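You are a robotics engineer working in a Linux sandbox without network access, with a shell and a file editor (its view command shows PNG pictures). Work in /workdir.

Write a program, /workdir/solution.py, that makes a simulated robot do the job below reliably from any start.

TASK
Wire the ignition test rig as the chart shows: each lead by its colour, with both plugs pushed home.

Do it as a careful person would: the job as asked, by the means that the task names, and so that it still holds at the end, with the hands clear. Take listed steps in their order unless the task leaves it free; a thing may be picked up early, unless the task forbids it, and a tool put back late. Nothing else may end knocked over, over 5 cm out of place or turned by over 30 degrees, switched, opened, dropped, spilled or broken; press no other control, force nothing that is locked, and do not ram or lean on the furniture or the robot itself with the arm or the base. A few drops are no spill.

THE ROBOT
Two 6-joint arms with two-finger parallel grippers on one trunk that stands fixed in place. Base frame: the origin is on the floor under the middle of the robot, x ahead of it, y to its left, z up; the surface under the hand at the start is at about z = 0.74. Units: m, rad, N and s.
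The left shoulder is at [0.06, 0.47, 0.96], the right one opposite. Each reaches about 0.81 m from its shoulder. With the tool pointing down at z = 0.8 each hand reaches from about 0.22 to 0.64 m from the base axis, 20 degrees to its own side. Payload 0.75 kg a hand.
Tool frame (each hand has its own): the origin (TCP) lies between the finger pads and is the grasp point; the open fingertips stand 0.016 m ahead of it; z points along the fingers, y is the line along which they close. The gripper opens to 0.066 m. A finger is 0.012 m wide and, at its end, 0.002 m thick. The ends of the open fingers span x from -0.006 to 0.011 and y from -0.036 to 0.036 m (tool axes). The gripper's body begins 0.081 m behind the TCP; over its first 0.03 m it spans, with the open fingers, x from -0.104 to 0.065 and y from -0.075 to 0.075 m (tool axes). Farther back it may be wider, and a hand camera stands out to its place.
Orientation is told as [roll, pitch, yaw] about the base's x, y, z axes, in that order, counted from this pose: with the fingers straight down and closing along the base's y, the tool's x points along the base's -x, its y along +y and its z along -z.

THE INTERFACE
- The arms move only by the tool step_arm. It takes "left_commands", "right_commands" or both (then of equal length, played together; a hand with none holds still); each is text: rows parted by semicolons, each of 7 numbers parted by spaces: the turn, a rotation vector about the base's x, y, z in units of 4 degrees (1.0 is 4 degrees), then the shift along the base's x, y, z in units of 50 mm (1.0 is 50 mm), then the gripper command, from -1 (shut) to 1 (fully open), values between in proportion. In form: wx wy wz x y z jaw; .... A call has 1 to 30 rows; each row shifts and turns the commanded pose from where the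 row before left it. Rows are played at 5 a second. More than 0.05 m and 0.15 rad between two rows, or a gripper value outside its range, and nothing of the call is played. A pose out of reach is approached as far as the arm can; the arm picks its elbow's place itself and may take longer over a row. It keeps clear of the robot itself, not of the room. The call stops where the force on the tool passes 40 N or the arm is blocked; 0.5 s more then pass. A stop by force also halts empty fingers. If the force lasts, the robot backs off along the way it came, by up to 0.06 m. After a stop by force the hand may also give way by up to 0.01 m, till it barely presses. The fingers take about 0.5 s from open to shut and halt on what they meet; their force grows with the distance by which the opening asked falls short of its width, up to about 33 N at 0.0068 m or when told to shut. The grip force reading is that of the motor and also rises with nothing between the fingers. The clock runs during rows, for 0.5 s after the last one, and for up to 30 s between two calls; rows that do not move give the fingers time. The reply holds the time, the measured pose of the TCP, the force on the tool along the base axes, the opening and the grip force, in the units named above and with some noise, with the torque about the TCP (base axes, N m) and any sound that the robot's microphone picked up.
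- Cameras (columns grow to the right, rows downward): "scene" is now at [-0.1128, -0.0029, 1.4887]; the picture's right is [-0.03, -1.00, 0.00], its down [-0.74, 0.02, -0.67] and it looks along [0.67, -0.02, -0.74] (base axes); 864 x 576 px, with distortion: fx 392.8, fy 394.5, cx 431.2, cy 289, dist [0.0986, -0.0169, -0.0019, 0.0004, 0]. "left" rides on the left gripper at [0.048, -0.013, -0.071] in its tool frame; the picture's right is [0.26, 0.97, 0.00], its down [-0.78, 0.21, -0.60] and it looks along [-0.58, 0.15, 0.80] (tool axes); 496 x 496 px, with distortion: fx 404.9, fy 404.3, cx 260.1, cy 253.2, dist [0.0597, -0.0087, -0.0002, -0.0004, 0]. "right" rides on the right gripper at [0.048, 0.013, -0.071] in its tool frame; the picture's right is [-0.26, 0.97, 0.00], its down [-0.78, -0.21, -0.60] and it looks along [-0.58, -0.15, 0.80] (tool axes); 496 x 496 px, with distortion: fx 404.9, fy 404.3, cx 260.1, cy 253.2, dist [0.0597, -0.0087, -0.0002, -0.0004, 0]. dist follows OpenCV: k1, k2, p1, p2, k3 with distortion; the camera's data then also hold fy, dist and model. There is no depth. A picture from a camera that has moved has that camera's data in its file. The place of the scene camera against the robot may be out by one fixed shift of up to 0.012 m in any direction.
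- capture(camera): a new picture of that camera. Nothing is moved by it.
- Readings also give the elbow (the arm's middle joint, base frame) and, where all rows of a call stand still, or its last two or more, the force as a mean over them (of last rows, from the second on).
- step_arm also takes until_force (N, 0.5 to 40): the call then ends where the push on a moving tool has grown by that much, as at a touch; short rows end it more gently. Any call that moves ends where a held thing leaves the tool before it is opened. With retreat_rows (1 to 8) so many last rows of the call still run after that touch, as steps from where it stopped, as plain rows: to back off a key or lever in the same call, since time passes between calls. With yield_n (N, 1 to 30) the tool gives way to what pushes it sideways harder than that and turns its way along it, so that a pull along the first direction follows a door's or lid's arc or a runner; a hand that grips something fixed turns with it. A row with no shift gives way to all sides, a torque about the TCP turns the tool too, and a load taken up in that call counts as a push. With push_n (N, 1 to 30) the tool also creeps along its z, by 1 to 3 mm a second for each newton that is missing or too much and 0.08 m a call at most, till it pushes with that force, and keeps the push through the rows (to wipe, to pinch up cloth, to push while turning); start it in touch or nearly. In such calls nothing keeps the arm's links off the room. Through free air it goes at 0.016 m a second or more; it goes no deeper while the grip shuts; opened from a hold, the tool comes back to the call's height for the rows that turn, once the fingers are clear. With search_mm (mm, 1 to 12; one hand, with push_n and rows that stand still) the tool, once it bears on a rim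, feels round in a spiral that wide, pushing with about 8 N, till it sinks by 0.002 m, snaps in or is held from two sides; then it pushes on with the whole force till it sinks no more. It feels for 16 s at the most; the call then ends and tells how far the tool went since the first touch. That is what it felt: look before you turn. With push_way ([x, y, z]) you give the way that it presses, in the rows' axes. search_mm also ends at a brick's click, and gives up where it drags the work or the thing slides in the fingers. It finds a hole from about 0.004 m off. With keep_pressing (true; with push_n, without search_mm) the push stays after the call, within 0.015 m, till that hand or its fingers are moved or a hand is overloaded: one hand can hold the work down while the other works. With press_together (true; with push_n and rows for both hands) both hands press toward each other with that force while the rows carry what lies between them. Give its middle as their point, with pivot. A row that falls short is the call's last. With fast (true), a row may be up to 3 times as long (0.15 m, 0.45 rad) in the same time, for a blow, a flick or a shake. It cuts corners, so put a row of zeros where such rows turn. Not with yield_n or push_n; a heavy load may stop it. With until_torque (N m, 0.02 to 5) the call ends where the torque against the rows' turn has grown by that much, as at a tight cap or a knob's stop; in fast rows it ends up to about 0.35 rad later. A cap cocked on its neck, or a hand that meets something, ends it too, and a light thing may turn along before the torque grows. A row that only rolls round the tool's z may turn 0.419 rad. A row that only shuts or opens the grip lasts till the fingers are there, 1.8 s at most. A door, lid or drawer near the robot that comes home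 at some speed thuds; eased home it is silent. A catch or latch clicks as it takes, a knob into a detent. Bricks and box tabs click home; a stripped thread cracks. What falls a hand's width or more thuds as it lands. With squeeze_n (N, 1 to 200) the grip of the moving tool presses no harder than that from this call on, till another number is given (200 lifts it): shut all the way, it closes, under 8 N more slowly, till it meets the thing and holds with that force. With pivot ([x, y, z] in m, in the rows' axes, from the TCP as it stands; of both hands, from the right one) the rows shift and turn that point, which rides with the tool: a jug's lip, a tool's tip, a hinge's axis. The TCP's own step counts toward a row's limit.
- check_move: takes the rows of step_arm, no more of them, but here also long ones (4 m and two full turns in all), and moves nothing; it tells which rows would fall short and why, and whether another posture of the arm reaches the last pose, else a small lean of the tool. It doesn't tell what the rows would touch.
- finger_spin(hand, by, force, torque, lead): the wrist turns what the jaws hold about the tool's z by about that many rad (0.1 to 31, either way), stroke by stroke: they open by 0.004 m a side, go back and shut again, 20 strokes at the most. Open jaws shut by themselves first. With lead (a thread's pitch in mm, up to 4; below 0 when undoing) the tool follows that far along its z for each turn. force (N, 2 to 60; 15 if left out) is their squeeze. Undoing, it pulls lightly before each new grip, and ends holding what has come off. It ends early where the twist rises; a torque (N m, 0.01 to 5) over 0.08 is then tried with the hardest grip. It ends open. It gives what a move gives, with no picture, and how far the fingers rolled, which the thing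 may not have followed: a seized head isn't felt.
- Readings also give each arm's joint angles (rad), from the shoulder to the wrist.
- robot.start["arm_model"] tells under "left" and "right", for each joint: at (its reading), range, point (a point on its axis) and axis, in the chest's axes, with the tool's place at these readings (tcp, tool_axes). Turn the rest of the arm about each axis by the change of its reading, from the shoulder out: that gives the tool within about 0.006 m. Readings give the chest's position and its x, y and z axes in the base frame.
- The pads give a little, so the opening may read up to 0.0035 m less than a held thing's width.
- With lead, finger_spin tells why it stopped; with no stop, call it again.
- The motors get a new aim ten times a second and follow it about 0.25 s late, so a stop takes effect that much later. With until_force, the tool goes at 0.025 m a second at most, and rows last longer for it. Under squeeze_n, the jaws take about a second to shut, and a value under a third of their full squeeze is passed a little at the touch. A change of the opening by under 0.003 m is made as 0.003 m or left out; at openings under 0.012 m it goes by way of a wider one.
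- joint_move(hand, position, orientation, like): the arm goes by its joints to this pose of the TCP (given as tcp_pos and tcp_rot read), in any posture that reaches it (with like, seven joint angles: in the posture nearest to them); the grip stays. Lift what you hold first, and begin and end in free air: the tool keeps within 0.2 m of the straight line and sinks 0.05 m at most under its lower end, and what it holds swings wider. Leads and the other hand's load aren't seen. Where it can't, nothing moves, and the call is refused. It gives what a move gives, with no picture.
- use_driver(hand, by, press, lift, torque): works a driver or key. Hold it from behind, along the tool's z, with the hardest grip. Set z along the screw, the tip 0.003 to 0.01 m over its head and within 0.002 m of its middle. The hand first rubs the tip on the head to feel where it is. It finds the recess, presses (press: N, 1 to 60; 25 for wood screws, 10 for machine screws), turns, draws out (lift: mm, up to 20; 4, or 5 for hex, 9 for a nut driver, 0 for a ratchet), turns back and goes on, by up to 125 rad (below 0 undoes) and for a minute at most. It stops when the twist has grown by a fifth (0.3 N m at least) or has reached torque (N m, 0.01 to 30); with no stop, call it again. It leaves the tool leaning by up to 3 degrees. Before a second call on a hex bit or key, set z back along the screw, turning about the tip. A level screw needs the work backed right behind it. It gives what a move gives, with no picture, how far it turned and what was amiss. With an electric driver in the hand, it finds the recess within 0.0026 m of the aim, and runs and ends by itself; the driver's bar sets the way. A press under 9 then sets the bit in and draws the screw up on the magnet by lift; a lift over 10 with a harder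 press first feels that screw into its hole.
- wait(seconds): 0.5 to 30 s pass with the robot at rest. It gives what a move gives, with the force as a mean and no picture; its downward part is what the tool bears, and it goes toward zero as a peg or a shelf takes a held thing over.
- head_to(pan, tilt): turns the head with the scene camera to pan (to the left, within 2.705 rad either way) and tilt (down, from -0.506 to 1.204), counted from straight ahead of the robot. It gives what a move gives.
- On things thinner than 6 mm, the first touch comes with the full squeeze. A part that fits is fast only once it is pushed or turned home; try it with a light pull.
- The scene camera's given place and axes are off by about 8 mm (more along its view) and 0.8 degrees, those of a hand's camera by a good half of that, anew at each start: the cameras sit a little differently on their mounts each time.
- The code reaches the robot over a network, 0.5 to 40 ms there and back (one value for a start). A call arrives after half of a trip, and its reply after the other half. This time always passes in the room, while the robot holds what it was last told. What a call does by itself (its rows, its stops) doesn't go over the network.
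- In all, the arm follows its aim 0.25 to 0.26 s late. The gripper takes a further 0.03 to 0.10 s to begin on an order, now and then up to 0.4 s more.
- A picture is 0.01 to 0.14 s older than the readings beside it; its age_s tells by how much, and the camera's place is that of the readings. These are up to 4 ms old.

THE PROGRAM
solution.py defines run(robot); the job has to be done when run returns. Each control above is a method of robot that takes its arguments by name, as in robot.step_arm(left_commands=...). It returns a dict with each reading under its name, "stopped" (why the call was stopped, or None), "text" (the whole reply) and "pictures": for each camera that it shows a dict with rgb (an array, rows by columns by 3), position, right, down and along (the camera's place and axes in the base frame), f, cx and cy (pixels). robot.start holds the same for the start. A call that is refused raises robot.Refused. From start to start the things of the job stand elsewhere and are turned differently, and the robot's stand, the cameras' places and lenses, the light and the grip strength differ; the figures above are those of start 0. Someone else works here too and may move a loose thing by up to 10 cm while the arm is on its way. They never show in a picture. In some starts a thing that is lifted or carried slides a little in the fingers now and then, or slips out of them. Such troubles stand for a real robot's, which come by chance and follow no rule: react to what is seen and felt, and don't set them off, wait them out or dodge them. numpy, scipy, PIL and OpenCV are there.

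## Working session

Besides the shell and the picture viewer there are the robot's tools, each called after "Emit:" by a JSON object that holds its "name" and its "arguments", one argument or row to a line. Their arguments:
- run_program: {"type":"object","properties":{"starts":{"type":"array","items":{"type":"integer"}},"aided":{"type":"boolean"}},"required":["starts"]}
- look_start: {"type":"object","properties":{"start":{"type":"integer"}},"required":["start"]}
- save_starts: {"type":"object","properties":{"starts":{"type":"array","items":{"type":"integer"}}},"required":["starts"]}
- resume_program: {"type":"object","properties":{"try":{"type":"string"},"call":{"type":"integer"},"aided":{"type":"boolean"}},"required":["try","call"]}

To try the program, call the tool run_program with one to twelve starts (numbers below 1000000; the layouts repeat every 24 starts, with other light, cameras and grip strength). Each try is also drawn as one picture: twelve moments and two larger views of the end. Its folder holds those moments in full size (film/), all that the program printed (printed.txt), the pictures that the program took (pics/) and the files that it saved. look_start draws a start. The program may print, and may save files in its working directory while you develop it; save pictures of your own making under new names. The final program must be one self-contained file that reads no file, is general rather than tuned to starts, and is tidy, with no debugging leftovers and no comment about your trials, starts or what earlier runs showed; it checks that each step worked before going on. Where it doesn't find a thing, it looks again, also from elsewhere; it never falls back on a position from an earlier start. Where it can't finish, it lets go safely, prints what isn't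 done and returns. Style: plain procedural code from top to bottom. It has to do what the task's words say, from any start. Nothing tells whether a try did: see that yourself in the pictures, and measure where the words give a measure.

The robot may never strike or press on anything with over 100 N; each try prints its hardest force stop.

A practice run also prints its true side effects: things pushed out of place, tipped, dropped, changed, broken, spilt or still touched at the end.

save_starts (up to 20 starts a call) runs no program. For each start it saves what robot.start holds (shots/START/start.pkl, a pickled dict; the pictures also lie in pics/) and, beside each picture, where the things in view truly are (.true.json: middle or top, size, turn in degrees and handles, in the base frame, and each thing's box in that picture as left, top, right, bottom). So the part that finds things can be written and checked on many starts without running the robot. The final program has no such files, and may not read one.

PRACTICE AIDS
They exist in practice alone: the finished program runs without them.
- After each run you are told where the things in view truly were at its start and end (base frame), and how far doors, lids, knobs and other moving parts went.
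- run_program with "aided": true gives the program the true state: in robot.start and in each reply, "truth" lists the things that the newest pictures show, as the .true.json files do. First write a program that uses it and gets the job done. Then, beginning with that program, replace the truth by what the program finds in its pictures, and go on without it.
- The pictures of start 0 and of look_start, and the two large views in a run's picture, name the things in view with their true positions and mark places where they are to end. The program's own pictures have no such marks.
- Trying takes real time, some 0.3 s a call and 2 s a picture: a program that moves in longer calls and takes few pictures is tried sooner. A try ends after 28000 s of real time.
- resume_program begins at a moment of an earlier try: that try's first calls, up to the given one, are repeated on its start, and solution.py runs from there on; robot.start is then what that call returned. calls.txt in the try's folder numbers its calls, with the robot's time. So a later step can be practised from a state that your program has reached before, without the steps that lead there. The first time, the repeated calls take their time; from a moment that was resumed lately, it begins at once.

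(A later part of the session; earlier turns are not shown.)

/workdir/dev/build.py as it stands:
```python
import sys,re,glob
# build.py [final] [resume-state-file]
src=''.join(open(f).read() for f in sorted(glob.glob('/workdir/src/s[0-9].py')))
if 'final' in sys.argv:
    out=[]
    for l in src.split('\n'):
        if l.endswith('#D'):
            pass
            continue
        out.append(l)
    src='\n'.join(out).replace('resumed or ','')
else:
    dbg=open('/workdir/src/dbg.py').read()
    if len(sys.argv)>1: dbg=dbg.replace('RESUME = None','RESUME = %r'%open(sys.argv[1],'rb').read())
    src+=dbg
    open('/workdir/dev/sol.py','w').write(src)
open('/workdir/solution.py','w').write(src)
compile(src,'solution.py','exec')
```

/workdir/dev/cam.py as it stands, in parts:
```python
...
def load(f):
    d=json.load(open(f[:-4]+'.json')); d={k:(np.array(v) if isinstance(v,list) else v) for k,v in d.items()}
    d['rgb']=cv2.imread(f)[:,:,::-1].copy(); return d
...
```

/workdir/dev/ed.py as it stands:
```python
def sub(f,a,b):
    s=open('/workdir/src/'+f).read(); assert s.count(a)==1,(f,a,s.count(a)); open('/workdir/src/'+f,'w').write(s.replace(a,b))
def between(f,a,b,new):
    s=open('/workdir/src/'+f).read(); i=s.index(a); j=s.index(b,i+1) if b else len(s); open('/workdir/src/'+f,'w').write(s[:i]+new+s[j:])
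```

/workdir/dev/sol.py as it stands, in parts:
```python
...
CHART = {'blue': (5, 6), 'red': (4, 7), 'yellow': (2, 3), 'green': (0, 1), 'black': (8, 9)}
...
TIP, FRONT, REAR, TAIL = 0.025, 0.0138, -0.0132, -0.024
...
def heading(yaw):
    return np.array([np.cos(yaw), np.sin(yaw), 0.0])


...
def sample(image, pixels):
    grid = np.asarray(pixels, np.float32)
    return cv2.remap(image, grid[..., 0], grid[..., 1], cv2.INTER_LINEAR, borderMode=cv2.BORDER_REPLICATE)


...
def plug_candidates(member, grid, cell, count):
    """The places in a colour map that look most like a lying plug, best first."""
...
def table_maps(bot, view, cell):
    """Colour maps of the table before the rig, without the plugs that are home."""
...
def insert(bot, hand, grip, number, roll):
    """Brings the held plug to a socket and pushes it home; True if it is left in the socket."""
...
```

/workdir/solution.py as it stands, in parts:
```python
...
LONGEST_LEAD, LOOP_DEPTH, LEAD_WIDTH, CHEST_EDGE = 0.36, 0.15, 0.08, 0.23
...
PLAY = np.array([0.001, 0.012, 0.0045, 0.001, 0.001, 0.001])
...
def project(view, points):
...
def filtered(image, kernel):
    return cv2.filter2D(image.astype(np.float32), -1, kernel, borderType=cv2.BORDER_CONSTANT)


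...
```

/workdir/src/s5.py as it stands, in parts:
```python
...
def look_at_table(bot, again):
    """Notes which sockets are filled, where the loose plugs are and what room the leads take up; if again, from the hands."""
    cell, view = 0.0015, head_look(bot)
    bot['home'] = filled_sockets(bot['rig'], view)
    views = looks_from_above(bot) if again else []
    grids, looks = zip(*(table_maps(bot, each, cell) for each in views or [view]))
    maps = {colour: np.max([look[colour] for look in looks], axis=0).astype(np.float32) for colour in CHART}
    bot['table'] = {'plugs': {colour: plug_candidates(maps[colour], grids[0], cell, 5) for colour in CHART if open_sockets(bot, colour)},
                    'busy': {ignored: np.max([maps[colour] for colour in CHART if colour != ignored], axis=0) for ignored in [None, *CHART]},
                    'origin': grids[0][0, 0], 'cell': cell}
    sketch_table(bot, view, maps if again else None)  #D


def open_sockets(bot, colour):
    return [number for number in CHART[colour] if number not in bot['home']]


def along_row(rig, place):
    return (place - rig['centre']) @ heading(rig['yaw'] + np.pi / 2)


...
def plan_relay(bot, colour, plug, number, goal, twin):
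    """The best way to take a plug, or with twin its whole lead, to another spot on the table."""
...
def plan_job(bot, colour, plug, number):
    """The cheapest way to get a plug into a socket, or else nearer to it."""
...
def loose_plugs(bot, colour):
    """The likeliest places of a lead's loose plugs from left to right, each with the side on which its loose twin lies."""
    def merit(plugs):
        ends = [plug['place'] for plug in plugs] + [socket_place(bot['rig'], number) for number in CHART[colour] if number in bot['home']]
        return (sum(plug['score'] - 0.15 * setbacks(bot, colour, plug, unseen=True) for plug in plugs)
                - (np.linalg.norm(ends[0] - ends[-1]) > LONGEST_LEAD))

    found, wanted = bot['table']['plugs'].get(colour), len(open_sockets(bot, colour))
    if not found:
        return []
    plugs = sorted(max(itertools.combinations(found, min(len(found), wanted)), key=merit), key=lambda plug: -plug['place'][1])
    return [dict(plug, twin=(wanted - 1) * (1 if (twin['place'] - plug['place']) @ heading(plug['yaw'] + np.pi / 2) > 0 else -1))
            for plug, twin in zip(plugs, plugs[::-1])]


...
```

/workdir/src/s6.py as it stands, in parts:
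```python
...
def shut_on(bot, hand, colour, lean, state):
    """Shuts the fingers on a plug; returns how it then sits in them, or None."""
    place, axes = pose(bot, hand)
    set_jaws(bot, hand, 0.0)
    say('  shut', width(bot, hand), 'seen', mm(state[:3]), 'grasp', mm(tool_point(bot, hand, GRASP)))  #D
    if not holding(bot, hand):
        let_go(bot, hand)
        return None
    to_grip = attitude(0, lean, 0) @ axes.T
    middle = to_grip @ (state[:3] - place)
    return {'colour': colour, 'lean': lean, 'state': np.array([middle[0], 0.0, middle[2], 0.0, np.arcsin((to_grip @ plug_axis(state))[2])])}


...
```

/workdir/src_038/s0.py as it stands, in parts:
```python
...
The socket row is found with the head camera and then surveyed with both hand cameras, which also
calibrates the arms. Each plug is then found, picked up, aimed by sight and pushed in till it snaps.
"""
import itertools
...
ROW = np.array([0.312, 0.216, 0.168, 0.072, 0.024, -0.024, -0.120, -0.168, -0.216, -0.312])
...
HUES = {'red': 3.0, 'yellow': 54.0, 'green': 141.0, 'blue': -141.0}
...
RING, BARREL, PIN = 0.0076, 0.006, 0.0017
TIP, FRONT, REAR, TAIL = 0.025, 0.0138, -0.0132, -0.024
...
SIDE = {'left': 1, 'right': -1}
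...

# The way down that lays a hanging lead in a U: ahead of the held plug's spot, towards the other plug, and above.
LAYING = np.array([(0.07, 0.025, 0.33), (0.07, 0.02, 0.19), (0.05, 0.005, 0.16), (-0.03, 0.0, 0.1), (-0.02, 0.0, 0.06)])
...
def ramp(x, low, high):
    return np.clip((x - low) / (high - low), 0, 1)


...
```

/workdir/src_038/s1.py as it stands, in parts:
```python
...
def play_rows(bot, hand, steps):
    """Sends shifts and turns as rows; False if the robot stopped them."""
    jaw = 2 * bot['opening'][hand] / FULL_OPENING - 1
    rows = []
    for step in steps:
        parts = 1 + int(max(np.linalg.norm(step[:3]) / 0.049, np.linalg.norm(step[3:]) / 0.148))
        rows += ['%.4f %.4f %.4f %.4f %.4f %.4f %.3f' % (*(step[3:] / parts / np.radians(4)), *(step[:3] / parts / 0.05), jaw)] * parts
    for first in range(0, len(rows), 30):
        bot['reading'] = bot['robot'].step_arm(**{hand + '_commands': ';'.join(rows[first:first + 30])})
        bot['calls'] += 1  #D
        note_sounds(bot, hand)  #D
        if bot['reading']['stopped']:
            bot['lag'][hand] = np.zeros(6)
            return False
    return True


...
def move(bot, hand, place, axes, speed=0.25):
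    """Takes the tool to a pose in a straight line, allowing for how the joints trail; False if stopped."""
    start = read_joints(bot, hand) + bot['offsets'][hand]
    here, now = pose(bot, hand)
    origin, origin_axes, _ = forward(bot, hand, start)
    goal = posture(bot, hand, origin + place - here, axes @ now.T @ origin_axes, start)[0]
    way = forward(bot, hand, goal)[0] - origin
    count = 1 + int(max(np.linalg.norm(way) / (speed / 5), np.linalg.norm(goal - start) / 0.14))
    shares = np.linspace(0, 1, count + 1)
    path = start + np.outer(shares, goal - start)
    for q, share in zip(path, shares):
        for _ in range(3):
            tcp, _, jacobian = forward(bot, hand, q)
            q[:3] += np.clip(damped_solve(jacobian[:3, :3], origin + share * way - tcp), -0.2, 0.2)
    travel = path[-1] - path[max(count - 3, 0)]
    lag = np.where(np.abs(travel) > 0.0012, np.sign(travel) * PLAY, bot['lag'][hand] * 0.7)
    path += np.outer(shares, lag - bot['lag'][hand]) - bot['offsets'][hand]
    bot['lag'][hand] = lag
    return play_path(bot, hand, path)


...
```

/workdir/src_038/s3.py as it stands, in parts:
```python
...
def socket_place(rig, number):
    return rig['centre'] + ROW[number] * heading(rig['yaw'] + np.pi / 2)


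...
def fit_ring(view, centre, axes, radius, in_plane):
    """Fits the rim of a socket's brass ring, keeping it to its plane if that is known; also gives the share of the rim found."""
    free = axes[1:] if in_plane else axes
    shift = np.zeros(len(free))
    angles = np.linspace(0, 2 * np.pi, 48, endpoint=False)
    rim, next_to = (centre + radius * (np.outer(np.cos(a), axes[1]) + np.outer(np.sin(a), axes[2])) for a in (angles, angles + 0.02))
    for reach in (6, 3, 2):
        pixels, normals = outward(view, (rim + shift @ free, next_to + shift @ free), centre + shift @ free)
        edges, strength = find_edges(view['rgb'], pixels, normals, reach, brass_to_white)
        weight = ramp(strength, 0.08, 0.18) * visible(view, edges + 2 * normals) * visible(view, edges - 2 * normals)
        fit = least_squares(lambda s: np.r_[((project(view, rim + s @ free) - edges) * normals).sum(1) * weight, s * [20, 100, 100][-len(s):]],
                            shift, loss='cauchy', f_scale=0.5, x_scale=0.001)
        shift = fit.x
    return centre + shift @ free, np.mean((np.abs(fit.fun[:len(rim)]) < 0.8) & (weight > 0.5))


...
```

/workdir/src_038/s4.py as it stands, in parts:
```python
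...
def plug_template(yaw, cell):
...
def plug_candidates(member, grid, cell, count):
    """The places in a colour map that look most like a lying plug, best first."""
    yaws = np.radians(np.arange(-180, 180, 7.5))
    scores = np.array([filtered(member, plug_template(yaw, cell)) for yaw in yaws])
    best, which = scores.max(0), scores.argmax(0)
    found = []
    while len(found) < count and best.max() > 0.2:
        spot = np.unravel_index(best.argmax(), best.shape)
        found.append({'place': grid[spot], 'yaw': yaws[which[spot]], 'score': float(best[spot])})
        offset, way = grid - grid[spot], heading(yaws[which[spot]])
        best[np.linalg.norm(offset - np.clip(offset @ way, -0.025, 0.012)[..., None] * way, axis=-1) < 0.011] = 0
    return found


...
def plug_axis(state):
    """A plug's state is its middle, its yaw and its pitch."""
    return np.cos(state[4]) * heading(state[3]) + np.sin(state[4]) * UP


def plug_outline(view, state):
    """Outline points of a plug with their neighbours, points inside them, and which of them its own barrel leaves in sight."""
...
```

```bash
cd /workdir; cat > dev/t42.py <<'EOF'
import sys,pickle,glob; sys.path.insert(0,'/workdir/dev')
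from sol import *
def runs_on(member, grid, cell, place, yaw, f):
    ways = np.array([heading(yaw + turn) for turn in np.arange(-1.3, 1.31, 0.1)])
    rays = place + FRONT * heading(yaw) + np.arange(0.003, 0.024, 0.003)[:, None, None] * ways
    return float(f(sample(member, ((rays - grid[0, 0]) / cell)[..., 1::-1]),axis=0).max())
out={c:[] for c in CHART}; rows=[]; seen=set()
for f in sorted(glob.glob('/workdir/runs/041*/t0*.pkl')+glob.glob('/workdir/runs/03[78]*/t0*.pkl')+glob.glob('/workdir/runs/029*/t0*.pkl')):
    view,plugs,rig,home,_=pickle.load(open(f,'rb'))
    todo=[]
    for c in plugs:
        key=(f[:25],c,tuple(np.round(plugs[c][0]['place']/0.02).astype(int)),len(set(CHART[c])&home)) if plugs[c] else None
        if key and key not in seen and (c=='black' or len(seen)%3==0): todo.append(c)
        seen.add(key)
    if not todo: continue
    view['rgb']=view['rgb'].astype(np.float32); view['clear']=np.ones(view['rgb'].shape[:2],np.float32)
    grid,maps=table_maps({'rig':rig,'home':home},view,0.0015)
    for c in todo:
        want=2-len(set(CHART[c])&home)
        a=plug_candidates(maps[c],grid,0.0015,8)
        for p in a: p['on']=runs_on(maps[c],grid,0.0015,p['place'],p['yaw'],np.min)
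        b=sorted([dict(p,score=p['score']-0.3*p['on']) for p in a],key=lambda p:-p['score'])
        m=lambda l:l[want-1]['score']-(l[want]['score'] if len(l)>want else 0.2) if len(l)>=want else 0
        out[c].append((m(a),m(b),a[want-1]['score'],b[want-1]['score']))
        s=lambda l:' '.join('(%d,%d,%.1f)%.2f'%(p['place'][0]*1000,p['place'][1]*1000,p['yaw'],p['score']) for p in l[:3])
        rows.append((m(b),f[14:-4]+' %s %d '%(c,want)+s(a)+' -> '+s(b)))
for c in out: print(c,len(out[c]),np.percentile(out[c],[5,25,50],axis=0).round(2).T.tolist())
for r in sorted(rows)[:8]: print(r[1])
EOF
python3 dev/t42.py
```

```text
blue 28 [[0.27, 0.36, 0.41], [0.27, 0.39, 0.45], [0.76, 0.78, 0.8], [0.76, 0.78, 0.8]]
red 32 [[0.24, 0.31, 0.36], [0.27, 0.36, 0.42], [0.64, 0.72, 0.76], [0.64, 0.72, 0.76]]
yellow 24 [[0.13, 0.22, 0.31], [0.21, 0.26, 0.33], [0.66, 0.69, 0.71], [0.66, 0.69, 0.71]]
green 36 [[0.31, 0.39, 0.42], [0.32, 0.39, 0.43], [0.69, 0.73, 0.74], [0.69, 0.73, 0.74]]
black 107 [[0.03, 0.15, 0.25], [0.03, 0.16, 0.25], [0.57, 0.68, 0.77], [0.55, 0.67, 0.77]]
041_start67/t0849 black 2 (246,-321,-3.1)0.57 (340,-261,0.0)0.52 (349,-312,0.1)0.51 -> (246,-321,-3.1)0.57 (340,-261,0.0)0.52 (349,-312,0.1)0.51
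041_start60/t0160 black 2 (325,-271,-0.5)0.77 (244,-295,3.0)0.51 (307,-301,-0.1)0.50 -> (325,-271,-0.5)0.77 (244,-295,3.0)0.51 (307,-301,-0.1)0.50
041_start71/t0152 black 2 (341,-269,1.7)0.96 (332,-338,-2.0)0.73 (299,-357,-0.4)0.60 -> (341,-269,1.7)0.96 (347,-332,0.7)0.54 (303,-372,-2.2)0.53
029_start23/t0081 black 2 (371,-221,-0.4)0.64 (395,-140,0.5)0.64 (424,-206,0.4)0.59 -> (395,-140,0.5)0.64 (371,-221,-0.4)0.61 (424,-206,0.4)0.59
029_start23/t0037 black 2 (395,-140,0.5)0.63 (371,-221,-0.4)0.63 (424,-206,0.4)0.59 -> (395,-140,0.5)0.63 (371,-221,-0.4)0.61 (424,-206,0.4)0.59
041_start67/t0794 black 2 (345,-342,0.0)0.60 (249,-336,3.0)0.56 (339,-245,0.1)0.54 -> (345,-342,0.0)0.60 (249,-336,3.0)0.56 (339,-245,0.1)0.54
041_start67/t0701 black 2 (342,-468,-0.1)0.84 (244,-374,-2.9)0.58 (247,-452,2.9)0.55 -> (342,-468,-0.1)0.84 (244,-374,-2.9)0.58 (247,-452,2.9)0.55
041_start67/t0689 black 2 (342,-468,-0.1)0.85 (244,-374,-2.9)0.59 (247,-452,2.9)0.56 -> (342,-468,-0.1)0.85 (244,-374,-2.9)0.59 (247,-452,2.9)0.56
```

```bash
cd /workdir/dev; python3 - <<'EOF'
from ed import *
sub('s4.py','''    """The places in a colour map that look most like a lying plug, best first."""
    yaws = np.radians(np.arange(-180, 180, 7.5))
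    scores = np.array([filtered(member, plug_template(yaw, cell)) for yaw in yaws])
''','''    """The places in a colour map that look most like a lying plug, best first. A cord that runs out of sight counts for less."""
    yaws = np.radians(np.arange(-180, 180, 7.5))
    scores = np.array([filtered(member, plug_template(yaw, cell)) - 0.2 * (grid[..., 0] + 0.035 * np.cos(yaw) < CHEST_EDGE) for yaw in yaws])
''')
EOF
cd ..; python3 dev/build.py; python3 dev/t42.py | cut -c1-110; python3 dev/build.py final; cat > dev/lint.py <<'EOF'
import ast,re
src=open('/workdir/solution.py').read(); t=ast.parse(src)
names=[n.id for n in ast.walk(t) if isinstance(n,ast.Name) and isinstance(n.ctx,ast.Load)]
import builtins
top=set()
for n in t.body:
    if isinstance(n,ast.FunctionDef): top.add(n.name)
    elif isinstance(n,ast.Assign): top|={m.id for x in n.targets for m in ast.walk(x) if isinstance(m,ast.Name)}
    elif isinstance(n,(ast.Import,ast.ImportFrom)): top|={a.asname or a.name for a in n.names}
print('unused top',[x for x in top if x not in names])
for f in t.body:
    if isinstance(f,ast.FunctionDef):
        st={n.id for n in ast.walk(f) if isinstance(n,ast.Name) and isinstance(n.ctx,ast.Store)}|{a.arg for n in ast.walk(f) if isinstance(n,ast.arguments) for a in n.args+([n.vararg] if n.vararg else [])+([n.kwarg] if n.kwarg else [])}|{n.name for n in ast.walk(f) if isinstance(n,ast.FunctionDef) and n is not f}
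        ld={n.id for n in ast.walk(f) if isinstance(n,ast.Name) and isinstance(n.ctx,ast.Load)}
        if st-ld-{'_'}: print(f.name,'unused',st-ld-{'_'})
        if ld-st-top-set(dir(builtins)): print(f.name,'undefined',ld-st-top-set(dir(builtins)))
        if st&top: print(f.name,'shadows',st&top)
L=src.split('\n'); print(len(L),'lines; longest',max(map(len,L)),'; over 140:',sum(len(l)>140 for l in L),'; over 130:',sum(len(l)>130 for l in L))
print([l for l in L if re.search(r'pickle|open\(|#D|say\(|os\.|truth',l)])
EOF
python3 dev/lint.py
```

```text
blue 28 [[0.27, 0.36, 0.41], [0.27, 0.39, 0.45], [0.76, 0.78, 0.8], [0.76, 0.78, 0.8]]
red 32 [[0.24, 0.31, 0.38], [0.28, 0.38, 0.42], [0.64, 0.72, 0.76], [0.64, 0.72, 0.76]]
yellow 24 [[0.13, 0.22, 0.33], [0.21, 0.26, 0.36], [0.66, 0.69, 0.71], [0.66, 0.69, 0.71]]
green 36 [[0.31, 0.39, 0.42], [0.32, 0.39, 0.43], [0.69, 0.73, 0.74], [0.69, 0.73, 0.74]]
black 107 [[0.04, 0.16, 0.25], [0.03, 0.16, 0.25], [0.54, 0.68, 0.77], [0.54, 0.67, 0.77]]
041_start67/t0701 black 2 (342,-468,-0.1)0.84 (339,-359,0.3)0.53 (271,-363,0.3)0.52 -> (342,-468,-0.1)0.84 (33
041_start71/t0152 black 2 (341,-269,1.7)0.96 (332,-338,-2.0)0.73 (299,-357,-0.4)0.60 -> (341,-269,1.7)0.96 (34
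041_start67/t0689 black 2 (342,-468,-0.1)0.85 (339,-359,0.3)0.53 (270,-363,0.3)0.52 -> (342,-468,-0.1)0.85 (33
029_start23/t0081 black 2 (371,-221,-0.4)0.64 (395,-140,0.5)0.64 (424,-206,0.4)0.59 -> (395,-140,0.5)0.64 (371
029_start23/t0037 black 2 (395,-140,0.5)0.63 (371,-221,-0.4)0.63 (424,-206,0.4)0.59 -> (395,-140,0.5)0.63 (371
041_start67/t0849 black 2 (340,-261,0.0)0.52 (349,-312,0.1)0.51 (268,-318,0.3)0.50 -> (340,-261,0.0)0.52 (349,
041_start67/t0794 black 2 (345,-342,0.0)0.60 (339,-245,0.1)0.54 (265,-344,-3.0)0.50 -> (345,-342,0.0)0.60 (339
041_start67/t0745 black 2 (342,-341,0.0)0.63 (339,-245,0.3)0.54 (282,-336,0.1)0.50 -> (342,-341,0.0)0.63 (339,
unused top ['run']
move shadows {'travel'}
1412 lines; longest 145 ; over 140: 10 ; over 130: 32
[]
```

```bash
cd /workdir/dev; python3 - <<'EOF'
from ed import *
sub('s1.py',"""    travel = path[-1] - path[max(count - 3, 0)]
    lag = np.where(np.abs(travel) > 0.0012, np.sign(travel) * PLAY,""","""    run_in = path[-1] - path[max(count - 3, 0)]
    lag = np.where(np.abs(run_in) > 0.0012, np.sign(run_in) * PLAY,""")
sub('s1.py',"""        bot['reading'] = bot['robot'].step_arm(**{hand + '_commands': ';'.join(rows[first:first + 30])})
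""","""        try:
            bot['reading'] = bot['robot'].step_arm(**{hand + '_commands': ';'.join(rows[first:first + 30])})
        except bot['robot'].Refused:
            return False
""")
sub('s1.py','False if the robot stopped them.','False if the robot refused or stopped them.')
EOF
cd ..; python3 dev/build.py final; awk 'length>132 {print NR": "$0}' solution.py
```

```text
180:         rows += ['%.4f %.4f %.4f %.4f %.4f %.4f %.3f' % (*(step[3:] / parts / np.radians(4)), *(step[:3] / parts / 0.05), jaw)] * parts
312:     return inside & (sample(view['clear'], np.clip(pixels, 0, columns).reshape(-1, pixels.shape[-2], 2)).reshape(inside.shape) > 0.5)
476:     rim, next_to = (centre + radius * (np.outer(np.cos(a), axes[1]) + np.outer(np.sin(a), axes[2])) for a in (angles, angles + 0.02))
481:         fit = least_squares(lambda s: np.r_[((project(view, rim + s @ free) - edges) * normals).sum(1) * weight, s * [20, 100, 100][-len(s):]],
498:     score = filtered(brass, inner - outer) * ramp(filtered((rgb / white).min(-1) * seen, outer) / (filtered(seen, outer) + 0.01), 0.25, 0.45)
545:         return rig, dict(zip(SIDE, x[3:15].reshape(2, 6) * [0.025, 0.015, 0.015, 0.06, 0.06, 0.06])), dict(zip(SIDE, 1 + 0.03 * x[15:]))
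632:     scores = np.array([filtered(member, plug_template(yaw, cell)) - 0.2 * (grid[..., 0] + 0.035 * np.cos(yaw) < CHEST_EDGE) for yaw in yaws])
679:         for s0, s1, r0, r1, count in ((REAR + 0.002, FRONT - 0.002, BARREL, BARREL, 12), (TAIL + 0.001, REAR - 0.003, 0.0028, 0.0038, 6),
714:             return np.r_[((project(view, plug_outline(view, s)[0][0]) - edges) * normals).sum(1) * weight, 0.3 * (s - expected) / spread]
730:     maps = {colour: ramp(saturation, 0.14, 0.34) * ramp(np.abs((hue - centre + 180) % 360 - 180), 36, 18) for colour, centre in HUES.items()}
786:         inside, outside = (sample(view['rgb'], project(view, centres[:, None] + (radius + step) * spokes)) for step in (-0.0005, 0.0005))
801:     shifts = np.array(list(itertools.product(np.arange(-0.009, 0.0091, 0.0005), [-0.0005, 0, 0.0005], np.arange(-0.005, 0.0051, 0.0005))))
892:     bot['table'] = {'plugs': {colour: plug_candidates(maps[colour], grids[0], cell, 5) for colour in CHART if open_sockets(bot, colour)},
893:                     'busy': {ignored: np.max([maps[colour] for colour in CHART if colour != ignored], axis=0) for ignored in [None, *CHART]},
932:         if spot[0] > 0.33 and abs(spot[1]) < 0.63 and back > 0.11 * abs(twin) and all(np.linalg.norm(spot - anchor) < 0.2 for anchor in anchors):
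942:     """The best of these spots for a hand to lay a plug on, so that one that reaches its socket can take it up; None if over the limit."""
987:         ends = [plug['place'] for plug in plugs] + [socket_place(bot['rig'], number) for number in CHART[colour] if number in bot['home']]
1001:     return (8 * clutter(bot['table'], plug['place'], plug['yaw'], (-0.008, 0.009), (0.010, 0.017)) + 6 * ramp(plug['score'], 0.6, 0.2)
1010:     taken = [along for other in inner for along in [*ROW[list(CHART[other])], *(along_row(bot['rig'], plug['place']) for plug in loose[other])]]
1017:     """The next plug to take. The leads are first put in the order of their sockets, so that no loop comes to lie on a loose plug."""
1025:             options += [(trouble(bot, colour, plug) - 12 - 2 * min(rank, 3), colour, plug, sockets[plug['twin'] > 0], True) for plug in plugs]
1036:             job = plan_relay(bot, colour, plug, number, bot['waiting'][colour], plug['twin']) if whole else plan_job(bot, colour, plug, number)
1094:     return {'colour': colour, 'lean': lean, 'state': np.array([middle[0], 0.0, middle[2], 0.0, np.arcsin((to_grip @ plug_axis(state))[2])])}
1154:     """Lifts a lead off the table altogether, lets it come to rest over a spot and lowers it in a U; False if it was stopped or lost."""
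1181:     """Lines a point of the tool up before a place on the rig's front and creeps to it; returns what creep does, or None if stopped."""
1247:         wanted = [(depth - start + 0.0005 * sense) * per_metre + np.r_[12 if done else sense * force, sway] @ per_newton for sway in rocking]
1369:     """Does the next job; returns its lead and whether it worked. A lead whose last plug can't be had is taken out and laid afresh."""
```

```bash
cd /workdir/dev; python3 - <<'EOF'
from ed import *
sub('s1.py',"""        rows += ['%.4f %.4f %.4f %.4f %.4f %.4f %.3f' % (*(step[3:] / parts / np.radians(4)), *(step[:3] / parts / 0.05), jaw)] * parts
""","""        turn, shift = step[3:] / parts / np.radians(4), step[:3] / parts / 0.05
        rows += ['%.4f %.4f %.4f %.4f %.4f %.4f %.3f' % (*turn, *shift, jaw)] * parts
""")
sub('s3.py',"""        fit = least_squares(lambda s: np.r_[((project(view, rim + s @ free) - edges) * normals).sum(1) * weight, s * [20, 100, 100][-len(s):]],
""","""        fit = least_squares(lambda s: np.r_[((project(view, rim + s @ free) - edges) * normals).sum(1) * weight, s * restraint],
""")
sub('s3.py',"""    free = axes[1:] if in_plane else axes
""","""    free, restraint = (axes[1:], [100, 100]) if in_plane else (axes, [20, 100, 100])
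""")
sub('s3.py',"""    score = filtered(brass, inner - outer) * ramp(filtered((rgb / white).min(-1) * seen, outer) / (filtered(seen, outer) + 0.01), 0.25, 0.45)
""","""    surround = filtered((rgb / white).min(-1) * seen, outer) / (filtered(seen, outer) + 0.01)
    score = filtered(brass, inner - outer) * ramp(surround, 0.25, 0.45)
""")
sub('s3.py',"""        return rig, dict(zip(SIDE, x[3:15].reshape(2, 6) * [0.025, 0.015, 0.015, 0.06, 0.06, 0.06])), dict(zip(SIDE, 1 + 0.03 * x[15:]))
""","""        offsets = x[3:15].reshape(2, 6) * [0.025, 0.015, 0.015, 0.06, 0.06, 0.06]
        return rig, dict(zip(SIDE, offsets)), dict(zip(SIDE, 1 + 0.03 * x[15:]))
""")
sub('s4.py',"""    scores = np.array([filtered(member, plug_template(yaw, cell)) - 0.2 * (grid[..., 0] + 0.035 * np.cos(yaw) < CHEST_EDGE) for yaw in yaws])
""","""    scores = np.array([filtered(member, plug_template(yaw, cell)) - 0.2 * (grid[..., 0] + 0.035 * np.cos(yaw) < CHEST_EDGE)
                       for yaw in yaws])
""")
sub('s4.py',"((REAR + 0.002, FRONT - 0.002, BARREL, BARREL, 12), (TAIL","((REAR + 0.002, FRONT - 0.002, BARREL, BARREL, 12),\n                                      (TAIL")
sub('s4.py',"""            return np.r_[((project(view, plug_outline(view, s)[0][0]) - edges) * normals).sum(1) * weight, 0.3 * (s - expected) / spread]
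""","""            outline = project(view, plug_outline(view, s)[0][0])
            return np.r_[((outline - edges) * normals).sum(1) * weight, 0.3 * (s - expected) / spread]
""")
sub('s4.py',"36, 18) for colour, centre in HUES.items()}","36, 18)\n            for colour, centre in HUES.items()}")
sub('s4.py',"(radius + step) * spokes)) for step","(radius + step) * spokes))\n                           for step")
sub('s4.py',"[-0.0005, 0, 0.0005], np.arange(-0.005, 0.0051, 0.0005))))","[-0.0005, 0, 0.0005],\n                                             np.arange(-0.005, 0.0051, 0.0005))))")
between('s5.py',"    bot['table'] = {'plugs'","    sketch_table","""    plugs = {colour: plug_candidates(maps[colour], grids[0], cell, 5) for colour in CHART if open_sockets(bot, colour)}
    busy = {ignored: np.max([maps[colour] for colour in CHART if colour != ignored], axis=0) for ignored in [None, *CHART]}
    bot['table'] = {'plugs': plugs, 'busy': busy, 'origin': grids[0][0, 0], 'cell': cell}
""")
sub('s5.py',"""        if spot[0] > 0.33 and abs(spot[1]) < 0.63 and back > 0.11 * abs(twin) and all(np.linalg.norm(spot - anchor) < 0.2 for anchor in anchors):
""","""        within_lead = all(np.linalg.norm(spot - anchor) < 0.2 for anchor in anchors)
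        if spot[0] > 0.33 and abs(spot[1]) < 0.63 and back > 0.11 * abs(twin) and within_lead:
""")
sub('s5.py',"The best of these spots for a hand to lay a plug on, so that one that reaches its socket can take it up; None if over the limit.","The best of these spots to lay a plug on for a hand that reaches its socket; None if all cost more than the limit.")
sub('s5.py',"""        ends = [plug['place'] for plug in plugs] + [socket_place(bot['rig'], number) for number in CHART[colour] if number in bot['home']]
""","""        ends = [plug['place'] for plug in plugs] + seated
""")
sub('s5.py',"""    found, wanted = bot['table']""","""    seated = [socket_place(bot['rig'], number) for number in CHART[colour] if number in bot['home']]
    found, wanted = bot['table']""")
sub('s5.py',"""(0.010, 0.017)) + 6 * ramp(plug['score'], 0.6, 0.2)
            + 2 * setbacks""","""(0.010, 0.017))
            + 6 * ramp(plug['score'], 0.6, 0.2) + 2 * setbacks""")
sub('s5.py',"""    taken = [along for other in inner for along in [*ROW[list(CHART[other])], *(along_row(bot['rig'], plug['place']) for plug in loose[other])]]
""","""    taken = [ROW[number] for other in inner for number in CHART[other]]
    taken += [along_row(bot['rig'], plug['place']) for other in inner for plug in loose[other]]
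""")
sub('s5.py',"The next plug to take. The leads are first put in the order of their sockets, so that no loop comes to lie on a loose plug.","The next plug to take. The leads are first put in the order of their sockets, so that no loop covers a loose plug.")
sub('s5.py',"sockets[plug['twin'] > 0], True) for plug in plugs]","sockets[plug['twin'] > 0], True)\n                        for plug in plugs]")
sub('s5.py',"""            job = plan_relay(bot, colour, plug, number, bot['waiting'][colour], plug['twin']) if whole else plan_job(bot, colour, plug, number)
""","""            if whole:
                job = plan_relay(bot, colour, plug, number, bot['waiting'][colour], plug['twin'])
            else:
                job = plan_job(bot, colour, plug, number)
""")
sub('s6.py',"""    middle = to_grip @ (state[:3] - place)
    return {'colour': colour, 'lean': lean, 'state': np.array([middle[0], 0.0, middle[2], 0.0, np.arcsin((to_grip @ plug_axis(state))[2])])}
""","""    middle, pitch = to_grip @ (state[:3] - place), np.arcsin((to_grip @ plug_axis(state))[2])
    return {'colour': colour, 'lean': lean, 'state': np.array([middle[0], 0.0, middle[2], 0.0, pitch])}
""")
sub('s6.py',"Lifts a lead off the table altogether, lets it come to rest over a spot and lowers it in a U; False if it was stopped or lost.","Lifts a whole lead, lets it come to rest over a spot and lowers it in a U; False if it was stopped or lost.")
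sub('s6.py',"Lines a point of the tool up before a place on the rig's front and creeps to it; returns what creep does, or None if stopped.","Lines a point of the tool up with a place on the rig and creeps to it; returns what creep does, or None if stopped.")
sub('s6.py',"""        wanted = [(depth - start + 0.0005 * sense) * per_metre + np.r_[12 if done else sense * force, sway] @ per_newton for sway in rocking]
""","""        advance = (depth - start + 0.0005 * sense) * per_metre
        wanted = [advance + np.r_[12 if done else sense * force, sway] @ per_newton for sway in rocking]
""")
sub('s6.py',"Does the next job; returns its lead and whether it worked. A lead whose last plug can't be had is taken out and laid afresh.","Does the next job; returns its lead and whether it worked. A lead whose last plug can't be had is laid afresh.")
sub('s0.py',"""calibrates the arms. Each plug is then found, picked up, aimed by sight and pushed in till it snaps.
""","""calibrates the arms. The leads are put in the order of their sockets, so that no loop covers a loose plug.
Each plug is then picked up, aimed by sight and pushed in till it snaps; at the end each is looked at closely.
""")
sub('s0.py',"# The way down that lays a hanging lead in a U: ahead of the held plug's spot, towards the other plug, and above.","# The way down that lays a hanging lead in a U (ahead of the held plug's spot, towards the other plug, above),\n# and how long the lead is first left to stop swinging (s).")
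EOF
cd ..; python3 dev/build.py final; python3 dev/lint.py; grep -n "^\s*#" solution.py; cp solution.py dev/final_a.py; md5sum solution.py
```

```text
unused top ['run']
1434 lines; longest 133 ; over 140: 0 ; over 130: 7
[]
15:# The rig's sockets from left to right, their places along its front, and the chart from the middle of the row outward.
23:# Sizes in metres. A plug is measured along its axis from its middle.
30:# The arms: the joints that move, how far each trails its aim (rad), and its stiffness (N m / rad).
36:# The grippers, in the tool's frame.
42:# Survey looks of the left hand (the right one mirrors them): place along the row, yaw, lean, roll, distance.
46:# The way down that lays a hanging lead in a U (ahead of the held plug's spot, towards the other plug, above),
47:# and how long the lead is first left to stop swinging (s).
51:# How far the hand leans back from a plug, the aims tried round a socket's hole and the side loads that rock a plug (left, up).
61:# Geometry
97:# The arms
279:# Pictures
420:# Finding the rig and calibrating the cameras and arms on it
566:    # The ring pattern tells which socket is which, once it is slid along the row to its best match for each hand.
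601:# Finding plugs
821:# Choosing hands and postures
1060:# Handling plugs
0de3d91550690b35d0d0039800916f0f  solution.py
```

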